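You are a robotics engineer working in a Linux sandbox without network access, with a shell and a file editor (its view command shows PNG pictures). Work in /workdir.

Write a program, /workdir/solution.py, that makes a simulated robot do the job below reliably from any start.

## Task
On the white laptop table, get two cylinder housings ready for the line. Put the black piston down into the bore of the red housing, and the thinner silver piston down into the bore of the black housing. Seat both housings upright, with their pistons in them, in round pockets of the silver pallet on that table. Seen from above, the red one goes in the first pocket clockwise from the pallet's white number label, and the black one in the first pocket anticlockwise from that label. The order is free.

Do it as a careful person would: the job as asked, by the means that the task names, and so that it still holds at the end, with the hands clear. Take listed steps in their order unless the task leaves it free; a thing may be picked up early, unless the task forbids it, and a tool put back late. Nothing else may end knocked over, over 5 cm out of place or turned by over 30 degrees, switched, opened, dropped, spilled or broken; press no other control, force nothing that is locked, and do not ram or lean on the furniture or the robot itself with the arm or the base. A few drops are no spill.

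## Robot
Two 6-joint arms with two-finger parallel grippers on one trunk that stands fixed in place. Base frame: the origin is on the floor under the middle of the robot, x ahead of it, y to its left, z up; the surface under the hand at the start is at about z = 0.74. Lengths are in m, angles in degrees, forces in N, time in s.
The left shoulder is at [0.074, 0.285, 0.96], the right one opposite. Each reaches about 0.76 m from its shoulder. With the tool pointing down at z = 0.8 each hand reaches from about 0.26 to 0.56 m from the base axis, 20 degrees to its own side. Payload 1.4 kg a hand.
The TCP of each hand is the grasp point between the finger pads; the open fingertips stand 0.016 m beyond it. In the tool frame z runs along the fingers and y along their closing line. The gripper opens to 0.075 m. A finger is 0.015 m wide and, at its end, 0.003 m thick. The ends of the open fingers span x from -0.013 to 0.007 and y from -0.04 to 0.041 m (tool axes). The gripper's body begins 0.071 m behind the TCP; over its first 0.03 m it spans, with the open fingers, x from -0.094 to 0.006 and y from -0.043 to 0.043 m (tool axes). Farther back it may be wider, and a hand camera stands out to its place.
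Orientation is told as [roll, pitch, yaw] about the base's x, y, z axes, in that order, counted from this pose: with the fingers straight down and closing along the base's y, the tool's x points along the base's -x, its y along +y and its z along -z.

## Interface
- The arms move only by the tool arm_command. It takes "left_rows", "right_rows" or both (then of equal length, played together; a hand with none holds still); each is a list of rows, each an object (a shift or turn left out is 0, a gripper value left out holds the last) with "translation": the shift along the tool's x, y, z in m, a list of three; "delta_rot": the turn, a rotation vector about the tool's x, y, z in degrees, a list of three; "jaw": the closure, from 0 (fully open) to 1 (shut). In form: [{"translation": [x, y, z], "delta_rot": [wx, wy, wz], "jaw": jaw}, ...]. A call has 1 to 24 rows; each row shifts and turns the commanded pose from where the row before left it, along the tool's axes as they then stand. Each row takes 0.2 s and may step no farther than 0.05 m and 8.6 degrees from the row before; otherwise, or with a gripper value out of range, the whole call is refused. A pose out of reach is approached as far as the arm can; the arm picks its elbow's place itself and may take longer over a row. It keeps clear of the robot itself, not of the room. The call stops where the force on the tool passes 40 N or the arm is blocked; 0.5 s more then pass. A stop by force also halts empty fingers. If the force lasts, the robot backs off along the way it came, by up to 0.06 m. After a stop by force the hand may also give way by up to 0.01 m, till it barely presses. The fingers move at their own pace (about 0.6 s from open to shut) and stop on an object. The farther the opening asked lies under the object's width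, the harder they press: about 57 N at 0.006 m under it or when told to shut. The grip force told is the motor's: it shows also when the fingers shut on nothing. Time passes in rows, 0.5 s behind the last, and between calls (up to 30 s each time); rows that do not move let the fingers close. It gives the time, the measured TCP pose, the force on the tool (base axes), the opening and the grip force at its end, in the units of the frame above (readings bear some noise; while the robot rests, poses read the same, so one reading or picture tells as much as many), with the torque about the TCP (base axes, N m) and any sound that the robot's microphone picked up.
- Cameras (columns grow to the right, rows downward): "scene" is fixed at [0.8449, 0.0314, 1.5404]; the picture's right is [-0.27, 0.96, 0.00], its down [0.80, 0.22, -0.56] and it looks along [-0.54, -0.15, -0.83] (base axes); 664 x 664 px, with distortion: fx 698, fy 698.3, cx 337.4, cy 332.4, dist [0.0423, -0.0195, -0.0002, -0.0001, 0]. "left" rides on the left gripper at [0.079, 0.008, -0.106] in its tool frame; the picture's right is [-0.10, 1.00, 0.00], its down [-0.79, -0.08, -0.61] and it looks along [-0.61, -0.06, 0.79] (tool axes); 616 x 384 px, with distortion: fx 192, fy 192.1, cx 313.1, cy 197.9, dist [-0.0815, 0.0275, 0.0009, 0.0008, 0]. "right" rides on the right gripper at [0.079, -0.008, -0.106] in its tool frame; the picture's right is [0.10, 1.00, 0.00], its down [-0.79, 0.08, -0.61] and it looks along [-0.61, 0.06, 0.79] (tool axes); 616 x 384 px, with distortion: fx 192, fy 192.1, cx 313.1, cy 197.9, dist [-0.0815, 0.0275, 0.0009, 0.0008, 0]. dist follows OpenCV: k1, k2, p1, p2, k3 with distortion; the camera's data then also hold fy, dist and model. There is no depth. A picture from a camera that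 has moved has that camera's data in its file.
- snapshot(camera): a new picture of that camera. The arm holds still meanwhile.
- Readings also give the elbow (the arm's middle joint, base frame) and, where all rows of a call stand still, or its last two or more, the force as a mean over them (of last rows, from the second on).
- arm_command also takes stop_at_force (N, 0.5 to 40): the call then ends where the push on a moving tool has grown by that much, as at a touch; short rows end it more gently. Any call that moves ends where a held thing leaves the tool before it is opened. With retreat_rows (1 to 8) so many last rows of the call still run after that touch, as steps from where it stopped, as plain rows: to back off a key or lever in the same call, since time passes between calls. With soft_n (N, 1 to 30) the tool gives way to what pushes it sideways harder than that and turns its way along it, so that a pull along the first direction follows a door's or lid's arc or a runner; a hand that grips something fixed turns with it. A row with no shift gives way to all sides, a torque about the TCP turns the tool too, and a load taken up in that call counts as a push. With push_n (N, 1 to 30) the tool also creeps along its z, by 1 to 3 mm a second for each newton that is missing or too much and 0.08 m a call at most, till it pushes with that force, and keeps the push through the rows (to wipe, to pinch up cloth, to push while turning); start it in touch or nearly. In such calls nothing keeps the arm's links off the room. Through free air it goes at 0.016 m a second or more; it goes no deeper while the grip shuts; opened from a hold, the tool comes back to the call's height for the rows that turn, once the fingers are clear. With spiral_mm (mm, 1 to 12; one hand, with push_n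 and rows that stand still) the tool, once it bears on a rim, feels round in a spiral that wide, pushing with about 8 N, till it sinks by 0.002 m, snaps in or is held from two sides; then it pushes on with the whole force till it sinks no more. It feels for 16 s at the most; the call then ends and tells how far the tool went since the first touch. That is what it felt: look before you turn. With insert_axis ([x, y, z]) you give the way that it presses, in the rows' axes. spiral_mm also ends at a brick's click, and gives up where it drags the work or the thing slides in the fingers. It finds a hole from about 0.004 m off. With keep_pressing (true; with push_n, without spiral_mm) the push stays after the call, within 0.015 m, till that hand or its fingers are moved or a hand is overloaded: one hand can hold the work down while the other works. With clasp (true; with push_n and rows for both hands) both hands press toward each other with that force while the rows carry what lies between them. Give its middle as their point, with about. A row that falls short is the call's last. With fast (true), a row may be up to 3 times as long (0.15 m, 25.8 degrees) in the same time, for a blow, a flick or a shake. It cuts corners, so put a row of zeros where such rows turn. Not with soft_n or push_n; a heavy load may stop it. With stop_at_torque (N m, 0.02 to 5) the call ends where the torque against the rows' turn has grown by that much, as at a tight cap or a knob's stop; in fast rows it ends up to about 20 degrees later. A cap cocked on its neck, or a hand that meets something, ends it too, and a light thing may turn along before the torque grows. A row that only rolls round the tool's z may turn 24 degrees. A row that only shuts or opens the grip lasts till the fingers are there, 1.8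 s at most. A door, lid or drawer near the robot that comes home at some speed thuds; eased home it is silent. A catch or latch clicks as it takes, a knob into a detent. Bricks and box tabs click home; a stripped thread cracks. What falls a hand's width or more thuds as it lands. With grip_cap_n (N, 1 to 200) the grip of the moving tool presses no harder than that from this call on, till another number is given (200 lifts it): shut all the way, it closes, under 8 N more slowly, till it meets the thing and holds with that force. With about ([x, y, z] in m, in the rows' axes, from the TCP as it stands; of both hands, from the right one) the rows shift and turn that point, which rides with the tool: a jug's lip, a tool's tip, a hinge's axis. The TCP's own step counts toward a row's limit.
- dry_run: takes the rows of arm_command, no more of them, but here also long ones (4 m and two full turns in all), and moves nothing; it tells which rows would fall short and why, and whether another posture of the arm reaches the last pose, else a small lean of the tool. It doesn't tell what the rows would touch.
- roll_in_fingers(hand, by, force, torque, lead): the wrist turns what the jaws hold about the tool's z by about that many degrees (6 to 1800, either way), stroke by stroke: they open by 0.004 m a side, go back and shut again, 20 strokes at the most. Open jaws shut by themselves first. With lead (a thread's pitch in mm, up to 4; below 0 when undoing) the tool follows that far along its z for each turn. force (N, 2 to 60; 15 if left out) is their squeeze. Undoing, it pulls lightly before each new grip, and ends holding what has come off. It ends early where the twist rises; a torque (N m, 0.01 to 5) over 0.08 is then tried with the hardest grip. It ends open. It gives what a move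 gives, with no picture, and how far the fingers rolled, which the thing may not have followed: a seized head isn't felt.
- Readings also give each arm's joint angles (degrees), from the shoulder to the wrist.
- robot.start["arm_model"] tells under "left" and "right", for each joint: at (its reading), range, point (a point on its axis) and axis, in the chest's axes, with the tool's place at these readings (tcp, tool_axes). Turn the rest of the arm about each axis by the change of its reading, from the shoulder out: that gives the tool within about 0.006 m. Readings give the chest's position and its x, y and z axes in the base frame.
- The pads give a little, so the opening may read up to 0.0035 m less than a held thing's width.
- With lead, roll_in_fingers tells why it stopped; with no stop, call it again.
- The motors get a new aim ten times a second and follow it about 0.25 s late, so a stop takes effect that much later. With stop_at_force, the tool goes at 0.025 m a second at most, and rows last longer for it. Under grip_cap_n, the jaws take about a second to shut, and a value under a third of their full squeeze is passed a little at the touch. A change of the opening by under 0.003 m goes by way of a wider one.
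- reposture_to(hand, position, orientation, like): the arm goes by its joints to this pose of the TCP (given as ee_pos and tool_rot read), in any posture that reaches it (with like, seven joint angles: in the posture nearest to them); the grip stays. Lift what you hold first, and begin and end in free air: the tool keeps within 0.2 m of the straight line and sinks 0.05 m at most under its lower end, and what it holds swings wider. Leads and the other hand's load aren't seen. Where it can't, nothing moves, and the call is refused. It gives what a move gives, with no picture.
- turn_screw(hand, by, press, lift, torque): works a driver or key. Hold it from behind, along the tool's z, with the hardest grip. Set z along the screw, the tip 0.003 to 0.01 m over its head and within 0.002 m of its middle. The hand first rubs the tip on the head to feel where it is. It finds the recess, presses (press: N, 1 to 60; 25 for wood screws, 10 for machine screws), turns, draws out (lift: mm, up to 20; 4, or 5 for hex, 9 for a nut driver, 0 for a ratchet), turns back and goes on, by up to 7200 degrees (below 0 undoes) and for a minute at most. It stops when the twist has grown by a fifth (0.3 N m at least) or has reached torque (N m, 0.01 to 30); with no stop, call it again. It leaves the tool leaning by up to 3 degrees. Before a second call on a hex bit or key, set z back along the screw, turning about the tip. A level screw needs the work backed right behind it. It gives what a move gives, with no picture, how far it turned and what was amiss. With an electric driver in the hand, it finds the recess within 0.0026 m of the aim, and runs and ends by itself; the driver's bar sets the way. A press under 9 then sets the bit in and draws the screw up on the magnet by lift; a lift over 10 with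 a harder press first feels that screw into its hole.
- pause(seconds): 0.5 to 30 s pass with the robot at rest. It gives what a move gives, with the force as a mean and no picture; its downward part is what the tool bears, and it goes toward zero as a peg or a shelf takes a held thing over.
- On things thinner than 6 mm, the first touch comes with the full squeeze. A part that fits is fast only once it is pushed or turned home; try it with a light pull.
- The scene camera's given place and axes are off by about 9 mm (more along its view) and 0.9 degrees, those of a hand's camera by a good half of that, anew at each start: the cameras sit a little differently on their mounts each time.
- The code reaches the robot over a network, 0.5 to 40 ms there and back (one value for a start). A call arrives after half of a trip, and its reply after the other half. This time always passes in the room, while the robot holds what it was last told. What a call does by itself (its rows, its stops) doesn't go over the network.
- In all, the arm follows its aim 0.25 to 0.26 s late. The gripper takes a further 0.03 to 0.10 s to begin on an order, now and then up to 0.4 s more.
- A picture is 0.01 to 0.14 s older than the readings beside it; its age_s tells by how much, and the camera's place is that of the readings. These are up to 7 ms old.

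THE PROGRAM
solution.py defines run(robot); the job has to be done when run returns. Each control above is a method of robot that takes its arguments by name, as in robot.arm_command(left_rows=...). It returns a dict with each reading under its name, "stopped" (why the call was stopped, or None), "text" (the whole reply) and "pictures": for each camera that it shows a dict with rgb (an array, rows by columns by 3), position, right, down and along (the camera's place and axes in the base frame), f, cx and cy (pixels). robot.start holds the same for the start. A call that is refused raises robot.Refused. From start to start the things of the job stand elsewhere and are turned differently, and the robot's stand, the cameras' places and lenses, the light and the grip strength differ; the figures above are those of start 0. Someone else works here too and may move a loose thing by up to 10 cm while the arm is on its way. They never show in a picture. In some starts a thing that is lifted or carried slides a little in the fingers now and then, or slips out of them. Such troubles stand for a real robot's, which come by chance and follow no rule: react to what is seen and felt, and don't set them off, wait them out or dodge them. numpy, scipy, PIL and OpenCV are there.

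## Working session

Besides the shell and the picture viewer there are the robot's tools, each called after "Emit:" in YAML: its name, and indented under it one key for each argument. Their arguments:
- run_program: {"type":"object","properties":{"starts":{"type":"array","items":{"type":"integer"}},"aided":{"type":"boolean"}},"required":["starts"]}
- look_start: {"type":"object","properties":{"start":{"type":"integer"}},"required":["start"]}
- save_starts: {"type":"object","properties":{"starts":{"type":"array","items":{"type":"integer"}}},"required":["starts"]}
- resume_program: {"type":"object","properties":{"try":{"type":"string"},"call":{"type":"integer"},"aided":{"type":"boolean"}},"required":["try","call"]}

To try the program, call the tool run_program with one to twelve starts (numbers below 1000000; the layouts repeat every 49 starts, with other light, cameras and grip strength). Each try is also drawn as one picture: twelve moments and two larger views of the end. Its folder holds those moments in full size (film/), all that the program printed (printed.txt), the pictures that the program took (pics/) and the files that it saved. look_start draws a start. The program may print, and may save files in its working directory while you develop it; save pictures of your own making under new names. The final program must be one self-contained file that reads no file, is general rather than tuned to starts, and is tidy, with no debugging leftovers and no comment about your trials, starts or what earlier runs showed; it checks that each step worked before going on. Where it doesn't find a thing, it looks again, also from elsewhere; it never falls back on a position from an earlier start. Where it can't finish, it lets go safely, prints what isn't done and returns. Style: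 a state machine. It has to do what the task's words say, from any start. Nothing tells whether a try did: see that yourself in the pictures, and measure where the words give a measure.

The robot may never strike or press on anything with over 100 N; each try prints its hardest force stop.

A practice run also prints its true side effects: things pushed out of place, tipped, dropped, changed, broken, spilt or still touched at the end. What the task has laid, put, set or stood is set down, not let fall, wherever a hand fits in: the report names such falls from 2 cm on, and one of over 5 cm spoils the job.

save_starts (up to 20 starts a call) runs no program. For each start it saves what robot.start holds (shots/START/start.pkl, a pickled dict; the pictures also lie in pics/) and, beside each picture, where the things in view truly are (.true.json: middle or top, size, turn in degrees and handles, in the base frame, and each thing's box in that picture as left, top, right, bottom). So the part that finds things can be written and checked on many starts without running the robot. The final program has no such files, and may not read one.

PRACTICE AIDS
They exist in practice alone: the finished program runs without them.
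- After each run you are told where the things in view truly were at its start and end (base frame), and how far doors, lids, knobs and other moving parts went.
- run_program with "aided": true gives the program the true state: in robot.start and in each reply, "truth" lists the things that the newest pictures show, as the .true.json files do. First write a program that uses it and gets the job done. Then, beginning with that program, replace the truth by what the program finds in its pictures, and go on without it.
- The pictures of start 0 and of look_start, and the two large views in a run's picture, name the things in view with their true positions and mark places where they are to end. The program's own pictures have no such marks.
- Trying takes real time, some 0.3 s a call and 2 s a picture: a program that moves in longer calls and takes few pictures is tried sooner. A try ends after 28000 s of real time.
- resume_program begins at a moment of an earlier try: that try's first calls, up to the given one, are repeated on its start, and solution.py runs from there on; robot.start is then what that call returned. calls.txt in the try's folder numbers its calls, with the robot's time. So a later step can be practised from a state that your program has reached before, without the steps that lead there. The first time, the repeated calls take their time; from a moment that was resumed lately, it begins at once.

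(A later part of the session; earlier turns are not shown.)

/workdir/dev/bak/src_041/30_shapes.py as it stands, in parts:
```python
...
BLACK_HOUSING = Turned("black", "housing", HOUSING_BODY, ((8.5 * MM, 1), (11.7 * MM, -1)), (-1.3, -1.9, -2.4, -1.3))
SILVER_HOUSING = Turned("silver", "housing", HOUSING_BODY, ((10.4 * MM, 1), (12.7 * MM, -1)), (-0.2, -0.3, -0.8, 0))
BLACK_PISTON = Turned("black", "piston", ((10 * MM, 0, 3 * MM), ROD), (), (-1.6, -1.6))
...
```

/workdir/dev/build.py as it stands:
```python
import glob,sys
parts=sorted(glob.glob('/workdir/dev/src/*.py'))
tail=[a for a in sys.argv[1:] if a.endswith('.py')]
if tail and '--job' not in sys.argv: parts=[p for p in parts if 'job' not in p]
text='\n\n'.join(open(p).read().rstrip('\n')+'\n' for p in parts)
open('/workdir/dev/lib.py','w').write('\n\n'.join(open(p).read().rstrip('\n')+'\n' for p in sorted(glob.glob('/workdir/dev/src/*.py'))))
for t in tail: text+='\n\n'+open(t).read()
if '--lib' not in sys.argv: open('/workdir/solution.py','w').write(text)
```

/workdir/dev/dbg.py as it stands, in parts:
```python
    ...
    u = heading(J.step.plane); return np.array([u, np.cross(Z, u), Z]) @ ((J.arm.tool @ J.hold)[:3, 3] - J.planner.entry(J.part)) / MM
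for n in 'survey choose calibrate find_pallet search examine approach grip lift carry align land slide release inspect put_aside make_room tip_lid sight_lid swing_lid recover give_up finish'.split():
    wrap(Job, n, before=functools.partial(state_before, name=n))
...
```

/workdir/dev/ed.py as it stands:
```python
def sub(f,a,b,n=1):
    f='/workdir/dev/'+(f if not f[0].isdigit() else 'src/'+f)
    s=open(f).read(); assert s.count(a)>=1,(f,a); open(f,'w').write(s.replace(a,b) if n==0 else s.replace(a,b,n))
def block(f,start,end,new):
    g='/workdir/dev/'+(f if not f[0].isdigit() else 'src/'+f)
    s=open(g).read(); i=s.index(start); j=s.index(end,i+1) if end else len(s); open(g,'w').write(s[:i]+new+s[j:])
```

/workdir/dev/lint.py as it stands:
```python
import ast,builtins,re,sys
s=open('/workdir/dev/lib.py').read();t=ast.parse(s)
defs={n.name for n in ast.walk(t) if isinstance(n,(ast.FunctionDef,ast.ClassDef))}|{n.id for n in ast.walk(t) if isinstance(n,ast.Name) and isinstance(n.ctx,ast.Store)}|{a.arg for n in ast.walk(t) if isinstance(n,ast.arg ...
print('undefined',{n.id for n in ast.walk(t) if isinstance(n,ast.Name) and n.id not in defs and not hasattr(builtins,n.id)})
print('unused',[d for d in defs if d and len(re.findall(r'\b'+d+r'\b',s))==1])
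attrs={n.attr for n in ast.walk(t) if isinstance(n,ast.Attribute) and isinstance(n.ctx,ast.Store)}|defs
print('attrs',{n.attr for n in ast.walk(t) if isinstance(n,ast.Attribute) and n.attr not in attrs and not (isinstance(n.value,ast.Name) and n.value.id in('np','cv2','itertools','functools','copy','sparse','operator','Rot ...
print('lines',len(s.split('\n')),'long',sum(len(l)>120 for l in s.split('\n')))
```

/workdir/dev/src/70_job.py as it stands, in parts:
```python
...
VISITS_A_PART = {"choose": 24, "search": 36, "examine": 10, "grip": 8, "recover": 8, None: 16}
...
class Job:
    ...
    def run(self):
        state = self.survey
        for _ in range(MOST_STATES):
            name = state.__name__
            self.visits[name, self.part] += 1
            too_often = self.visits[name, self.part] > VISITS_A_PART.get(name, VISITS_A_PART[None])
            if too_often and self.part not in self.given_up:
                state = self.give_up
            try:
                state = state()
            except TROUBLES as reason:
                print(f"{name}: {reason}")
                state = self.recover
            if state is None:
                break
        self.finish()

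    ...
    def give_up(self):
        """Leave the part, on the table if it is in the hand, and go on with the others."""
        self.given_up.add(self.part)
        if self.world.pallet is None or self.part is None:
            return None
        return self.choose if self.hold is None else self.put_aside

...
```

Emit:
run_program:
  starts: [38,87,136,185,234,283]
  aided: true

```text
start 38: the program ran to its end; ended at 741 s after 406 calls; force stops 1, the hardest at 40 N; side effects: none; picture: runs/043_start38/film.png
truly, at the start (base frame, m): large piston middle [0.534, 0.423, 0.752], turned -3.0 degrees; housing red top [0.639, 0.286, 0.743], turned -147.0 degrees; small piston middle [0.79, 0.244, 0.752], turned -160.0 degrees; housing black top [0.5, 0.332, 0.743], turned 42.0 degrees; large-bore housing middle [0.639, 0.286, 0.752], turned -157.0 degrees; fourth pocket of pallet 04 top [0.383, 0.045, 0.777], turned -140.0 degrees; small-bore housing middle [0.5, 0.332, 0.752], turned 136.0 degrees; second pocket of pallet 04 top [0.455, -0.039, 0.777], turned -140.0 degrees; carrier pallet middle [0.445, 0.025, 0.76], turned -140.0 degrees; air pressure knob middle [0.263, 0.574, 0.943], turned to 180.0 degrees (shut 0.0, open 240.0); network lead middle [0.434, 0.302, 0.745]; teaching pin middle [0.3, 0.581, 0.805], turned -135.0 degrees; small piston middle [0.401, 0.65, 0.818], turned -135.0 degrees; network plug tab middle [0.604, 0.132, 0.765], turned to -0.0 degrees (shut 0.0, open 18.0); network plug middle [0.603, 0.132, 0.754], turned -47.0 degrees; large piston middle [0.381, 0.67, 0.818], turned -135.0 degrees
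truly, at the end (base frame, m): large piston middle [0.382, 0.046, 0.792], turned -62.0 degrees; housing red top [0.382, 0.046, 0.78], turned 175.0 degrees; small piston middle [0.804, 0.239, 0.752], turned -160.0 degrees; housing black top [0.455, -0.04, 0.78], turned -25.0 degrees; large-bore housing middle [0.382, 0.046, 0.789], turned 165.0 degrees; fourth pocket of pallet 04 top [0.383, 0.045, 0.777], turned -140.0 degrees; small-bore housing middle [0.455, -0.04, 0.789], turned 69.0 degrees; second pocket of pallet 04 top [0.455, -0.039, 0.777], turned -140.0 degrees; network lead middle [0.434, 0.302, 0.745]
truly, parts that move: air pressure knob turns from 0 (shut) to 240 (open) degrees: 180 at the start, 180 to 180 on the way, 180 at the end; network plug tab turns from 0 (shut) to 18 (open) degrees: -0 at the start, -0 to -0 on the way, -0 at the end; laptop lid turns from 0 (shut) to 135 (open) degrees: 125.1 at the start, 125.1 to 125.5 on the way, 125.5 at the end
approach: something holds the arm back
approach: something holds the arm back
approach: something holds the arm back
recover: something holds the arm back
approach: something holds the arm back
approach: something holds the arm back
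approach: stopped in row 3 (left hand): the force on the tool passed its limit at 40 N (the readings are from after the stop); the commanded pose is now the measured one
approach: something holds the arm back
Not done: the silver piston is not in its place.

start 87: the program ran to its end; ended at 690 s after 366 calls; force stops 0; side effects: none; picture: runs/043_start87/film.png
truly, at the start (base frame, m): large piston middle [0.534, 0.423, 0.752], turned -3.0 degrees; housing red top [0.639, 0.286, 0.743], turned -147.0 degrees; small piston middle [0.79, 0.244, 0.752], turned -160.0 degrees; housing black top [0.5, 0.332, 0.743], turned 42.0 degrees; large-bore housing middle [0.639, 0.286, 0.752], turned -157.0 degrees; fourth pocket of pallet 04 top [0.383, 0.045, 0.777], turned -140.0 degrees; small-bore housing middle [0.5, 0.332, 0.752], turned 136.0 degrees; second pocket of pallet 04 top [0.455, -0.039, 0.777], turned -140.0 degrees; network lead middle [0.434, 0.302, 0.745]; carrier pallet middle [0.445, 0.025, 0.76], turned -140.0 degrees; teaching pin middle [0.3, 0.581, 0.805], turned -135.0 degrees; small piston middle [0.401, 0.65, 0.818], turned -135.0 degrees; large piston middle [0.381, 0.67, 0.818], turned -135.0 degrees; small piston middle [0.418, 0.668, 0.818], turned -135.0 degrees; network plug tab middle [0.604, 0.132, 0.765], turned to -0.0 degrees (shut 0.0, open 18.0); network plug middle [0.603, 0.132, 0.754], turned -47.0 degrees
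truly, at the end (base frame, m): large piston middle [0.381, 0.046, 0.792], turned -57.0 degrees; housing red top [0.382, 0.045, 0.78], turned 166.0 degrees; small piston middle [0.814, 0.221, 0.752], turned -151.0 degrees; housing black top [0.455, -0.039, 0.78], turned -40.0 degrees; large-bore housing middle [0.382, 0.045, 0.789], turned 156.0 degrees; fourth pocket of pallet 04 top [0.383, 0.045, 0.777], turned -140.0 degrees; small-bore housing middle [0.455, -0.039, 0.789], turned 54.0 degrees; second pocket of pallet 04 top [0.455, -0.039, 0.777], turned -140.0 degrees; teaching pin middle [0.3, 0.581, 0.805], turned -135.0 degrees; network lead middle [0.434, 0.302, 0.745]
truly, parts that move: network plug tab turns from 0 (shut) to 18 (open) degrees: -0 at the start, -0 to -0 on the way, -0 at the end; laptop lid turns from 0 (shut) to 135 (open) degrees: 125.1 at the start, 125.1 to 125.3 on the way, 125.3 at the end
approach: something holds the arm back
approach: something holds the arm back
approach: something holds the arm back
approach: something holds the arm back
approach: something holds the arm back
Not done: the silver piston is not in its place.

start 136: the program ran to its end; ended at 835 s after 755 calls; force stops 0; side effects: housing silver was pushed out of place; housing silver is still touched; picture: runs/043_start136/film.png
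truly, at the start (base frame, m): large piston middle [0.535, 0.423, 0.752], turned -3.0 degrees; housing red top [0.639, 0.286, 0.743], turned -147.0 degrees; small piston middle [0.79, 0.244, 0.752], turned -160.0 degrees; housing black top [0.5, 0.332, 0.743], turned 42.0 degrees; large-bore housing middle [0.639, 0.286, 0.752], turned -157.0 degrees; fourth pocket of pallet 04 top [0.383, 0.045, 0.777], turned -140.0 degrees; small-bore housing middle [0.5, 0.332, 0.752], turned 136.0 degrees; second pocket of pallet 04 top [0.455, -0.039, 0.777], turned -140.0 degrees; air pressure knob middle [0.263, 0.574, 0.943], turned to 180.0 degrees (shut 0.0, open 240.0); teaching pin middle [0.3, 0.581, 0.805], turned -135.0 degrees; carrier pallet middle [0.445, 0.025, 0.76], turned -140.0 degrees; large piston middle [0.381, 0.67, 0.818], turned -135.0 degrees; small piston middle [0.401, 0.65, 0.818], turned -135.0 degrees; small piston middle [0.419, 0.668, 0.818], turned -135.0 degrees; large piston middle [0.416, 0.705, 0.818], turned -135.0 degrees; small piston middle [0.436, 0.685, 0.818], turned -135.0 degrees
truly, at the end (base frame, m): large piston middle [0.382, 0.045, 0.792], turned -58.0 degrees; housing red top [0.382, 0.046, 0.78], turned 173.0 degrees; small piston middle [0.795, 0.232, 0.752], turned -165.0 degrees; housing black top [0.455, -0.039, 0.78], turned -4.0 degrees; large-bore housing middle [0.382, 0.046, 0.789], turned 163.0 degrees; fourth pocket of pallet 04 top [0.383, 0.045, 0.777], turned -140.0 degrees; small-bore housing middle [0.455, -0.039, 0.789], turned 90.0 degrees; second pocket of pallet 04 top [0.455, -0.039, 0.777], turned -140.0 degrees; large-bore housing middle [0.276, 0.417, 1.111], turned -119.0 degrees; air pressure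 knob middle [0.263, 0.574, 0.943], turned to 180.0 degrees (shut 0.0, open 240.0); network lead middle [0.434, 0.302, 0.745]
truly, parts that move: air pressure knob turns from 0 (shut) to 240 (open) degrees: 180 at the start, 180 to 180 on the way, 180 at the end; network plug tab turns from 0 (shut) to 18 (open) degrees: -0 at the start, -0 to -0 on the way, -0 at the end; laptop lid turns from 0 (shut) to 135 (open) degrees: 125.1 at the start, 125.1 to 125.2 on the way, 125.2 at the end
ide: no room on the table
put_aside: no room on the table
put_aside: no room on the table
put_aside: no room on the table
put_aside: no room on the table
put_aside: no room on the table
put_aside: no room on the table
put_aside: no room on the table
put_aside: no room on the table
put_aside: no room on the table
put_aside: no room on the table
put_aside: no room on the table
put_aside: no room on the table
put_aside: no room on the table
put_aside: no room on the table
put_aside: no room on the table
put_aside: no room on the table
put_aside: no room on the table
put_aside: no room on the table
put_aside: no room on the table
put_aside: no room on the table
put_aside: no room on the table
put_aside: no room on the table
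put_aside: no room on the table
put_aside: no room on the table
put_aside: no room on the table
put_aside: no room on the table
put_aside: no room on the table
put_aside: no room on the table
put_aside: no room on the table
put_aside: no room on the table
put_aside: no room on the table
put_aside: no room on the table
put_aside: no room on the table
put_aside: no room on the table
put_aside: no room on the table
put_aside: no room on the table
put_aside: no room on the table
put_aside: no room on the table
put_aside: no room on the table
put_aside: no room on the table
put_aside: no room on the table
put_aside: no room on the table
put_aside: no room on the table
put_aside: no room on the table
put_aside: no room on the table
put_aside: no room on the table
put_aside: no room on the table
put_aside: no room on the table
put_aside: no room on the table
put_aside: no room on the table
put_aside: no room on the table
put_aside: no room on the table
put_aside: no room on the table
put_aside: no room on the table
put_aside: no room on the table
put_aside: no room on the table
put_aside: no room on the table
put_aside: no room on the table
put_aside: no room on the table
put_aside: no room on the table
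put_aside: no room on the table
put_aside: no room on the table
put_aside: no room on the table
put_aside: no room on the table
put_aside: no room on the table
put_aside: no room on the table
put_aside: no room on the table
put_aside: no room on the table
put_aside: no room on the table
put_aside: no room on the table
put_aside: no room on the table
put_aside: no room on the table
put_aside: no room on the table
put_aside: no room on the table
Not done: the silver piston is not in its place.
Not done: the silver housing is not back where it stood.

start 185: the program ran to its end; ended at 617 s after 311 calls; force stops 1, the hardest at 40 N; side effects: none; picture: runs/043_start185/film.png
truly, at the start (base frame, m): large piston middle [0.535, 0.423, 0.752], turned -3.0 degrees; housing red top [0.639, 0.286, 0.743], turned -147.0 degrees; small piston middle [0.79, 0.244, 0.752], turned -160.0 degrees; housing black top [0.5, 0.332, 0.743], turned 42.0 degrees; large-bore housing middle [0.639, 0.286, 0.752], turned -157.0 degrees; fourth pocket of pallet 04 top [0.383, 0.045, 0.777], turned -140.0 degrees; small-bore housing middle [0.5, 0.332, 0.752], turned 136.0 degrees; second pocket of pallet 04 top [0.455, -0.039, 0.777], turned -140.0 degrees; network lead middle [0.434, 0.302, 0.745]; carrier pallet middle [0.445, 0.025, 0.76], turned -140.0 degrees; teaching pin middle [0.3, 0.581, 0.805], turned -135.0 degrees; network plug tab middle [0.604, 0.132, 0.765], turned to -0.0 degrees (shut 0.0, open 18.0); small piston middle [0.401, 0.65, 0.818], turned -135.0 degrees; network plug middle [0.603, 0.132, 0.754], turned -47.0 degrees; small piston middle [0.419, 0.668, 0.818], turned -135.0 degrees; large piston middle [0.381, 0.67, 0.818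], turned -135.0 degrees
truly, at the end (base frame, m): large piston middle [0.381, 0.046, 0.792], turned -50.0 degrees; housing red top [0.382, 0.046, 0.78], turned 171.0 degrees; small piston middle [0.808, 0.235, 0.752], turned -166.0 degrees; housing black top [0.455, -0.04, 0.78], turned -6.0 degrees; large-bore housing middle [0.382, 0.046, 0.789], turned 161.0 degrees; fourth pocket of pallet 04 top [0.383, 0.045, 0.777], turned -140.0 degrees; small-bore housing middle [0.455, -0.04, 0.789], turned 88.0 degrees; second pocket of pallet 04 top [0.455, -0.039, 0.777], turned -140.0 degrees; teaching pin middle [0.3, 0.581, 0.805], turned -135.0 degrees; network lead middle [0.434, 0.302, 0.745]
truly, parts that move: network plug tab turns from 0 (shut) to 18 (open) degrees: -0 at the start, -0 to -0 on the way, -0 at the end; laptop lid turns from 0 (shut) to 135 (open) degrees: 125.1 at the start, 125.1 to 125.1 on the way, 125.1 at the end
lift: stopped in row 3 (left hand): the held thing left the tool; the commanded pose is now the measured one
the silver housing has slipped out
approach: stopped in row 3 (left hand): the force on the tool passed its limit at 40 N (the readings are from after the stop); the commanded pose is now the measured one
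Not done: the silver piston is not in its place.

start 234: the program ran to its end; ended at 962 s after 795 calls; force stops 0; side effects: housing silver was pushed out of place; housing silver is still touched; picture: runs/043_start234/film.png
truly, at the start (base frame, m): large piston middle [0.534, 0.423, 0.752], turned -3.0 degrees; housing red top [0.639, 0.286, 0.743], turned -147.0 degrees; small piston middle [0.79, 0.244, 0.752], turned -160.0 degrees; housing black top [0.5, 0.332, 0.743], turned 42.0 degrees; large-bore housing middle [0.639, 0.286, 0.752], turned -157.0 degrees; fourth pocket of pallet 04 top [0.383, 0.045, 0.777], turned -140.0 degrees; small-bore housing middle [0.5, 0.332, 0.752], turned 136.0 degrees; second pocket of pallet 04 top [0.455, -0.039, 0.777], turned -140.0 degrees; air pressure knob middle [0.263, 0.574, 0.943], turned to 180.0 degrees (shut 0.0, open 240.0); carrier pallet middle [0.445, 0.025, 0.76], turned -140.0 degrees; network lead middle [0.434, 0.302, 0.745]; teaching pin middle [0.3, 0.581, 0.805], turned -135.0 degrees; small piston middle [0.401, 0.65, 0.818], turned -135.0 degrees; large piston middle [0.381, 0.67, 0.818], turned -135.0 degrees; small piston middle [0.418, 0.668, 0.818], turned -135.0 degrees; small piston middle [0.436, 0.685, 0.818], turned -135.0 degrees
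truly, at the end (base frame, m): large piston middle [0.382, 0.045, 0.792], turned -98.0 degrees; housing red top [0.382, 0.046, 0.78], turned 174.0 degrees; small piston middle [0.802, 0.232, 0.752], turned -169.0 degrees; housing black top [0.454, -0.039, 0.78], turned -4.0 degrees; large-bore housing middle [0.382, 0.046, 0.789], turned 164.0 degrees; fourth pocket of pallet 04 top [0.383, 0.045, 0.777], turned -140.0 degrees; small-bore housing middle [0.454, -0.039, 0.789], turned 90.0 degrees; second pocket of pallet 04 top [0.455, -0.039, 0.777], turned -140.0 degrees; large-bore housing middle [0.275, 0.413, 1.11], turned -148.0 degrees; air pressure knob middle [0.263, 0.574, 0.943], turned to 180.0 degrees (shut 0.0, open 240.0); teaching pin middle [0.3, 0.581, 0.805], turned -135.0 degrees; small piston middle [0.401, 0.65, 0.818], turned -135.0 degrees; large piston middle [0.381, 0.67, 0.818], turned -135.0 degrees; network lead middle [0.434, 0.302, 0.745]; small piston middle [0.418, 0.668, 0.818], turned -135.0 degrees; small piston middle [0.436, 0.685, 0.818], turned -135.0 degrees
truly, parts that move: air pressure knob turns from 0 (shut) to 240 (open) degrees: 180 at the start, 180 to 180 on the way, 180 at the end; network plug tab turns from 0 (shut) to 18 (open) degrees: -0 at the start, -0 to -0 on the way, -0 at the end; laptop lid turns from 0 (shut) to 135 (open) degrees: 125.1 at the start, 125.1 to 125.1 on the way, 125.1 at the end
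ide: no room on the table
put_aside: no room on the table
put_aside: no room on the table
put_aside: no room on the table
put_aside: no room on the table
put_aside: no room on the table
put_aside: no room on the table
put_aside: no room on the table
put_aside: no room on the table
put_aside: no room on the table
put_aside: no room on the table
put_aside: no room on the table
put_aside: no room on the table
put_aside: no room on the table
put_aside: no room on the table
put_aside: no room on the table
put_aside: no room on the table
put_aside: no room on the table
put_aside: no room on the table
put_aside: no room on the table
put_aside: no room on the table
put_aside: no room on the table
put_aside: no room on the table
put_aside: no room on the table
put_aside: no room on the table
put_aside: no room on the table
put_aside: no room on the table
put_aside: no room on the table
put_aside: no room on the table
put_aside: no room on the table
put_aside: no room on the table
put_aside: no room on the table
put_aside: no room on the table
put_aside: no room on the table
put_aside: no room on the table
put_aside: no room on the table
put_aside: no room on the table
put_aside: no room on the table
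put_aside: no room on the table
put_aside: no room on the table
put_aside: no room on the table
put_aside: no room on the table
put_aside: no room on the table
put_aside: no room on the table
put_aside: no room on the table
put_aside: no room on the table
put_aside: no room on the table
put_aside: no room on the table
put_aside: no room on the table
put_aside: no room on the table
put_aside: no room on the table
put_aside: no room on the table
put_aside: no room on the table
put_aside: no room on the table
put_aside: no room on the table
put_aside: no room on the table
put_aside: no room on the table
put_aside: no room on the table
put_aside: no room on the table
put_aside: no room on the table
put_aside: no room on the table
put_aside: no room on the table
put_aside: no room on the table
put_aside: no room on the table
put_aside: no room on the table
put_aside: no room on the table
put_aside: no room on the table
put_aside: no room on the table
put_aside: no room on the table
put_aside: no room on the table
put_aside: no room on the table
put_aside: no room on the table
put_aside: no room on the table
put_aside: no room on the table
put_aside: no room on the table
Not done: the silver piston is not in its place.
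Not done: the silver housing is not back where it stood.

start 283: the program ran to its end; ended at 908 s after 780 calls; force stops 0; side effects: housing silver was pushed out of place; housing silver is still touched; picture: runs/043_start283/film.png
truly, at the start (base frame, m): large piston middle [0.535, 0.423, 0.752], turned -3.0 degrees; housing red top [0.639, 0.286, 0.743], turned -147.0 degrees; small piston middle [0.79, 0.244, 0.752], turned -160.0 degrees; housing black top [0.5, 0.332, 0.743], turned 42.0 degrees; large-bore housing middle [0.639, 0.286, 0.752], turned -157.0 degrees; fourth pocket of pallet 04 top [0.383, 0.045, 0.777], turned -140.0 degrees; small-bore housing middle [0.5, 0.332, 0.752], turned 136.0 degrees; second pocket of pallet 04 top [0.455, -0.039, 0.777], turned -140.0 degrees; air pressure knob middle [0.263, 0.574, 0.943], turned to 180.0 degrees (shut 0.0, open 240.0); teaching pin middle [0.3, 0.581, 0.805], turned -135.0 degrees; carrier pallet middle [0.445, 0.025, 0.76], turned -140.0 degrees; large piston middle [0.381, 0.67, 0.818], turned -135.0 degrees; small piston middle [0.401, 0.65, 0.818], turned -135.0 degrees; small piston middle [0.419, 0.668, 0.818], turned -135.0 degrees; large piston middle [0.416, 0.705, 0.818], turned -135.0 degrees; small piston middle [0.436, 0.685, 0.818], turned -135.0 degrees
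truly, at the end (base frame, m): large piston middle [0.382, 0.046, 0.792], turned -61.0 degrees; housing red top [0.382, 0.046, 0.78], turned 172.0 degrees; small piston middle [0.786, 0.225, 0.752], turned -162.0 degrees; housing black top [0.455, -0.04, 0.78], turned -5.0 degrees; large-bore housing middle [0.382, 0.046, 0.789], turned 162.0 degrees; fourth pocket of pallet 04 top [0.383, 0.045, 0.777], turned -140.0 degrees; small-bore housing middle [0.455, -0.04, 0.789], turned 89.0 degrees; second pocket of pallet 04 top [0.455, -0.039, 0.777], turned -140.0 degrees; large-bore housing middle [0.271, 0.41, 1.1], turned -142.0 degrees; air pressure knob middle [0.263, 0.574, 0.943], turned to 180.0 degrees (shut 0.0, open 240.0); teaching pin middle [0.3, 0.581, 0.805], turned -135.0 degrees; small piston middle [0.401, 0.65, 0.818], turned -135.0 degrees; large piston middle [0.381, 0.67, 0.818], turned -135.0 degrees; network lead middle [0.434, 0.302, 0.745]; small piston middle [0.419, 0.668, 0.818], turned -135.0 degrees; small piston middle [0.436, 0.685, 0.818], turned -135.0 degrees
truly, parts that move: air pressure knob turns from 0 (shut) to 240 (open) degrees: 180 at the start, 180 to 180 on the way, 180 at the end; network plug tab turns from 0 (shut) to 18 (open) degrees: -0 at the start, -0 to -0 on the way, -0 at the end; laptop lid turns from 0 (shut) to 135 (open) degrees: 125.1 at the start, 125.1 to 125.2 on the way, 125.2 at the end
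ide: no room on the table
put_aside: no room on the table
put_aside: no room on the table
put_aside: no room on the table
put_aside: no room on the table
put_aside: no room on the table
put_aside: no room on the table
put_aside: no room on the table
put_aside: no room on the table
put_aside: no room on the table
put_aside: no room on the table
put_aside: no room on the table
put_aside: no room on the table
put_aside: no room on the table
put_aside: no room on the table
put_aside: no room on the table
put_aside: no room on the table
put_aside: no room on the table
put_aside: no room on the table
put_aside: no room on the table
put_aside: no room on the table
put_aside: no room on the table
put_aside: no room on the table
put_aside: no room on the table
put_aside: no room on the table
put_aside: no room on the table
put_aside: no room on the table
put_aside: no room on the table
put_aside: no room on the table
put_aside: no room on the table
put_aside: no room on the table
put_aside: no room on the table
put_aside: no room on the table
put_aside: no room on the table
put_aside: no room on the table
put_aside: no room on the table
put_aside: no room on the table
put_aside: no room on the table
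put_aside: no room on the table
put_aside: no room on the table
put_aside: no room on the table
put_aside: no room on the table
put_aside: no room on the table
put_aside: no room on the table
put_aside: no room on the table
put_aside: no room on the table
put_aside: no room on the table
put_aside: no room on the table
put_aside: no room on the table
put_aside: no room on the table
put_aside: no room on the table
put_aside: no room on the table
put_aside: no room on the table
put_aside: no room on the table
put_aside: no room on the table
put_aside: no room on the table
put_aside: no room on the table
put_aside: no room on the table
put_aside: no room on the table
put_aside: no room on the table
put_aside: no room on the table
put_aside: no room on the table
put_aside: no room on the table
put_aside: no room on the table
put_aside: no room on the table
put_aside: no room on the table
put_aside: no room on the table
put_aside: no room on the table
put_aside: no room on the table
put_aside: no room on the table
put_aside: no room on the table
put_aside: no room on the table
put_aside: no room on the table
put_aside: no room on the table
put_aside: no room on the table
Not done: the silver piston is not in its place.
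Not done: the silver housing is not back where it stood.
```

```bash
cd /workdir/dev; for s in 136 283 185 87; do echo == $s; grep -v "      fit\|      search\|correct\|   look\|anchored\|laptop moved\|choose" ../runs/043_start$s/log.txt | awk '/approach silver piston/{f=1} f' | head -32 | cut -c1-130 | sed 's/silver piston l//; s/cpu[0-9]*//'; done
```

```text
== 136
 252.5 c152 approach  w56.1 q[-0. 55. 61. 17. 13. 15.] 
    grasp cost 38.9 lean -26 skew -54 far [-53.4  86.   35.6] at [787.9 211.2 740. ] tilt 0
    part True moved [ 0.1 -0.   0. ] tilt 0
    part None moved [0. 0. 0.] tilt 0
    short by 16 [-0.3  1.7 -1.8  2.6 -0.2 -0.1]
    part None moved [0. 0. 0.] tilt 0
 275.1 c162 grip  w23.8 q[  3.  89.  34.  -4.  15. -96.] 
    grasp error (tool) [-1.5  1.2  0.6]
    short by 10 [ 0.2 -0.8  0.  -0.3  0.3  0.2]
 281.9 c168 examine  w24.2 q[ 11.  69.  58.   5.  17. -87.] 
    part True moved [-2.7 -6.7  0. ] tilt 0
 287.3 c170 approach  w24.2 q[-6. 54. 65. 14. -1.  0.] 
    grasp cost 54.3 lean -25 skew -56 far [-71.3  89.7  24.6] at [785.3 204.5 740. ] tilt 0
    part True moved [ 0.1 -0.   0. ] tilt 0
 301.1 c174 examine  w24.2 q[ 12.  66.  72. -14.  25. -85.] 
    part True moved [-2.7 -2.   0. ] tilt 0
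 308.3 c177 approach  w24.2 q[-1. 55. 62. 16. 13. 15.] 
    grasp cost 65.9 lean -29 skew -56 far [-70.3  80.8  57.5] at [782.7 202.4 740. ] tilt 0
    part True moved [ 0.1 -0.1  0. ] tilt 0
 323.9 c182 examine  w24.2 q[ 14.  69.  74. -36.  38. -99.] 
    part True moved [0.4 0.  0. ] tilt 0
 331.6 c185 approach  w24.2 q[-1. 55. 62. 16. 13. 15.] 
    grasp cost 65.0 lean -29 skew -56 far [-48.8  84.   52.7] at [783.3 202.4 740. ] tilt 0
    part True moved [ 0.2 -0.1  0. ] tilt 0
 347.3 c190 examine  w24.2 q[ 12.  71.  72. -40.  30. -93.] 
    short by 10 [-0.1  0.9  0.1  0.1 -0.2  0.4]
    part True moved [-0.7 -0.1  0. ] tilt 0
 354.8 c193 approach  w24.2 q[-1. 53. 62. 16. 13. 15.] 
    grasp cost 45.3 lean -32 skew -46 far [-45.   73.9  44.9] at [782.8 202.2 740. ] tilt 0
    part True moved [ 0.2 -0.1  0. ] tilt 0
 371.2 c198 examine  w24.2 q[  11.   73.   69.  -28.   31. -103.] 
    part True moved [-0.7  0.3  0. ] tilt 0
== 283
 352.1 c191 approach  w56.1 q[-0. 58. 57. 19. 13. 14.] 
    grasp cost 36.7 lean -32 skew -46 far [-90.1  50.1  23.1] at [804.3 226.4 740. ] tilt 0
    part None moved [0. 0. 0.] tilt 0
    part None moved [0. 0. 0.] tilt 0
    PRINT approach: something holds the arm back
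 374.7 c200 recover  w24.4 q[   2.   89.   26.    4.   13. -106.] 
    short by 20 [-0.1 -0.8 -0.9 -0.9  0.8  0.6]
    short by 8 [ 0.2  0.7 -0.2  0.8  0.1  0. ]
 381.9 c207 approach  w24.4 q[ 11.  66.  64.   3.  36. -96.] 
    grasp cost 41.0 lean -30 skew -49 far [-79.5  65.7  19. ] at [804.3 226.4 740. ] tilt 0
    part True moved [-0.3 -0.   0. ] tilt 0
    short by 11 [ 0.2 -0.4 -0.6 -0.2  0.  -0. ]
    short by 8 [-0.1  0.6 -0.   0.4 -0.2  0. ]
    part None moved [0. 0. 0.] tilt 0
    short by 20 [-0.1  1.3 -0.3  1.6  0.1  0.1]
    part None moved [0. 0. 0.] tilt 0
 399.8 c219 grip  w24.3 q[   3.   87.   36.   -0.   14. -102.] 
    grasp error (tool) [-1.4  0.8  0.5]
    short by 10 [ 0.1 -0.9  0.7 -1.1  0.3  0.1]
    short by 9 [ 0.1 -0.2 -1.   0.3  0.3  0.1]
 406.7 c225 examine  w24.0 q[ 12.  67.  69.  -4.  28. -96.] 
    part True moved [ -9.8 -16.    0. ] tilt 0
 414.3 c228 approach black piston l w24.0 q[ 0. 57. 58. 18. 14. 15.] 
    grasp cost 0.0 lean 35 skew 0 far [ 0.  0. 60.] at [546.7 415.1 740. ] tilt 0
    part True moved [-5.7 -1.1  0. ] tilt 0
    part True moved [ 0.2 -0.   0. ] tilt 0
    part True moved [ 1.1 -0.   0. ] tilt 0
 431.6 c236 grip black piston l w24.0 q[ 15.  39. 107.  -5.  -0.   0.] 
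    grasp error (tool) [-0.7  0.4 -2. ]
 434.4 c239 lift black piston l w7.1 q[ 15.  39. 107.  -5.  -0.   0.] 
    hold [13.7 -0.1 28.5] lean 33.7 change [-1.  -0.1 -0.7] -1.8   
 436.6 c242 carry black piston l w7.1 q[ 15.  32. 104.   6.  -0.   0.] 
== 185
 287.5 c161 approach  w56.2 q[ 5. 39. 87. 39. -1. -2.] 
    grasp cost 35.2 lean -33 skew -42 far [-63.4  70.2  68.5] at [788.9 239.  740. ] tilt 0
    part True moved [-0.3  0.   0. ] tilt 0
    short by 12 [-0.  -0.8 -0.4  0.  -0.2 -0. ]
    part None moved [0. 0. 0.] tilt 0
    STOP/SOUND stopped in row 3 (left hand): the force on the tool passed its limit at 40 N (the readings are from after the stop)
    PRINT approach: stopped in row 3 (left hand): the force on the tool passed its limit at 40 N (the readings are from after the 
 313.6 c172 recover  w24.3 q[   3.   83.   40.    1.   15. -109.] 
 320.5 c179 approach  w24.3 q[  13.   64.   64.    2.   34. -100.] 
    grasp cost 36.7 lean -27 skew -53 far [-90.4  73.2  55.6] at [788.6 239.  740. ] tilt 0
    part True moved [-0.1  0.   0. ] tilt 0
    short by 10 [-0.1  0.7 -0.   0.3 -0.3 -0.1]
    part None moved [0. 0. 0.] tilt 0
    part None moved [0. 0. 0.] tilt 0
 336.1 c187 grip  w24.3 q[   2.   84.   43.   -8.   13. -100.] 
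    grasp error (tool) [-1.4  0.1  0. ]
 343.0 c193 examine  w24.0 q[ 13.  59.  83. -19.  28. -99.] 
    part True moved [12.6 -9.5  0. ] tilt 0
 350.2 c196 approach black piston l w24.0 q[-0. 53. 64. 15. 13. 13.] 
    grasp cost 0.0 lean 35 skew 0 far [ 0.  0. 60.] at [531.8 423.6 740. ] tilt 0
    part True moved [-4.   0.2  0. ] tilt 0
    part True moved [ 1.7 -0.8  0. ] tilt 0
    part True moved [ 0.3 -1.9  0. ] tilt 0
 367.8 c205 grip black piston l w24.0 q[ 15.  40. 107.  -6.  -1.  -1.] 
    grasp error (tool) [0.2 1.5 0.9]
 370.8 c208 lift black piston l w7.6 q[ 15.  39. 107.  -5.  -1.  -1.] 
    hold [11.  -0.2 26.1] lean 32.5 change [-1.2 -0.2 -0.7] -2.3   
 373.1 c211 carry black piston l w7.6 q[ 15.  31. 105.   5.  -1.  -1.] 
 378.3 c212 align black piston l w7.6 q[-40.  29.  94.  40.  -1.  -1.] 
    hold [10.9 -0.4 25.9] lean 32.1 change [-0.1 -0.1 -0.1] -0.4  est [-4.5  2.9 61.3] t20 TRUE [-6.  6. 62.] t23
    pallet True moved [ 2.   1.3 -0.1]
    housing True [-0.6  0.2 -0.1] tilt 0.1
== 87
 117.8 c80 approach  w56.3 q[-41.  29. 100.  27.  -1.  -1.] 
    grasp cost 0.0 lean 40 skew 0 far [ 0.  0. 60.] at [517.8 353.9 740. ] tilt 0
    part False moved [0. 0. 0.] tilt 0
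 127.1 c85 search  w24.2 q[  7.  23. 121.  -7.  -1.  -1.] 
    discover silver piston False False False
 127.1 c86 search  w24.2 q[  7.  23. 121.  -7.  -1.  -1.] 
    discover silver piston False False False
 131.3 c88 search  w24.2 q[ 6. 40. 76. 50. -1. -1.] 
    discover silver piston False False False
 137.2 c90 search  w24.2 q[ 30. -25.  95.  70.   0.   0.] 
    discover silver piston False False False
 147.3 c93 search  w24.2 q[-6. 45. 69. 42. -1. -2.] 
    discover silver piston True [796.7 245.  740. ] 0
 151.3 c95 examine  w24.2 q[-4. 53. 65. 14. -1. -1.] 
    short by 15 [-0.4 -1.4 -0.   0.1 -0.   0. ]
    part True moved [ 2.  -3.9  0. ] tilt 0
 153.5 c97 tip_lid  w24.2 q[-5. 52. 68. 12. -1. -1.] 
 153.5 c97 examine  w24.2 q[-5. 52. 68. 12. -1. -1.] 
    short by 9 [ 0.4  1.  -0.4  0.6  0.5  0.3]
    part True moved [0.5 3.  0. ] tilt 0
 156.1 c99 make_room  w24.2 q[-0. 53. 62. 17. 13. 14.] 
 156.1 c99 approach silver housing l w24.2 q[-0. 53. 62. 17. 13. 14.] 
    grasp cost 1.3 lean 45 skew 0 far [-33.7  -0.3  49.6] at [738.8 304.5 740. ] tilt 0
    part True moved [-0.2  0.4  0. ] tilt 0
    part True moved [ 1.7 -0.4  0. ] tilt 0
    part True moved [-2.8 -0.7  0. ] tilt 0
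 182.1 c109 grip silver housing l w56.1 q[-0. 72. 50.  9. -1. -1.] 
    grasp error (tool) [ 2.  -1.   1.1]
 184.9 c112 lift silver housing l w39.2 q[-0. 72. 50.  9. -1. -1.] 
    short by 12 [ 0.  -0.5 -0.3 -1.1  0.2  0.1]
    hold [ 6.6 -0.1 17. ] lean 47.2 change [-1.6 -0.1 -1.9] 2.1   
 187.2 c115 carry silver housing l w39.2 q[-0. 58. 67.  8. -1. -1.] 
```

```bash
cd /workdir/dev; cp -r src bak/src_spare; rm -r src; cp -r bak/src_041 src; sed -i 's/SILVER_HOUSING/SPARE_HOUSING/g' src/*.py; sed -i "s/put_aside make_room tip_lid/put_aside tip_lid/" dbg.py; cat > /tmp/e.py <<'E'
from ed import *
sub('70_job.py','''            too_often = self.visits[name, self.part] > VISITS_A_PART.get(name, VISITS_A_PART[None])
            if too_often and self.part not in self.given_up:
''','''            if self.visits[name, self.part] > VISITS_A_PART.get(name, VISITS_A_PART[None]):
''')
sub('70_job.py','''        self.given_up.add(self.part)
        if self.world.pallet is None or self.part is None:
            return None
''','''        if self.world.pallet is None or self.part in self.given_up | {None}:
            return None
        self.given_up.add(self.part)
        self.visits.clear()
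''')
E
PYTHONPATH=.:$PYTHONPATH python /tmp/e.py; python build.py; python lint.py | grep -v attrs; python build.py --lib; python build.py dbg.py --job; rm ../runs/043*/log.pkl; df -h /workdir | tail -1
```

```text
undefined set()
unused ['__str__']
lines 2413 long 0
/dev/vda        252G  6.9G   75G   9% /
```

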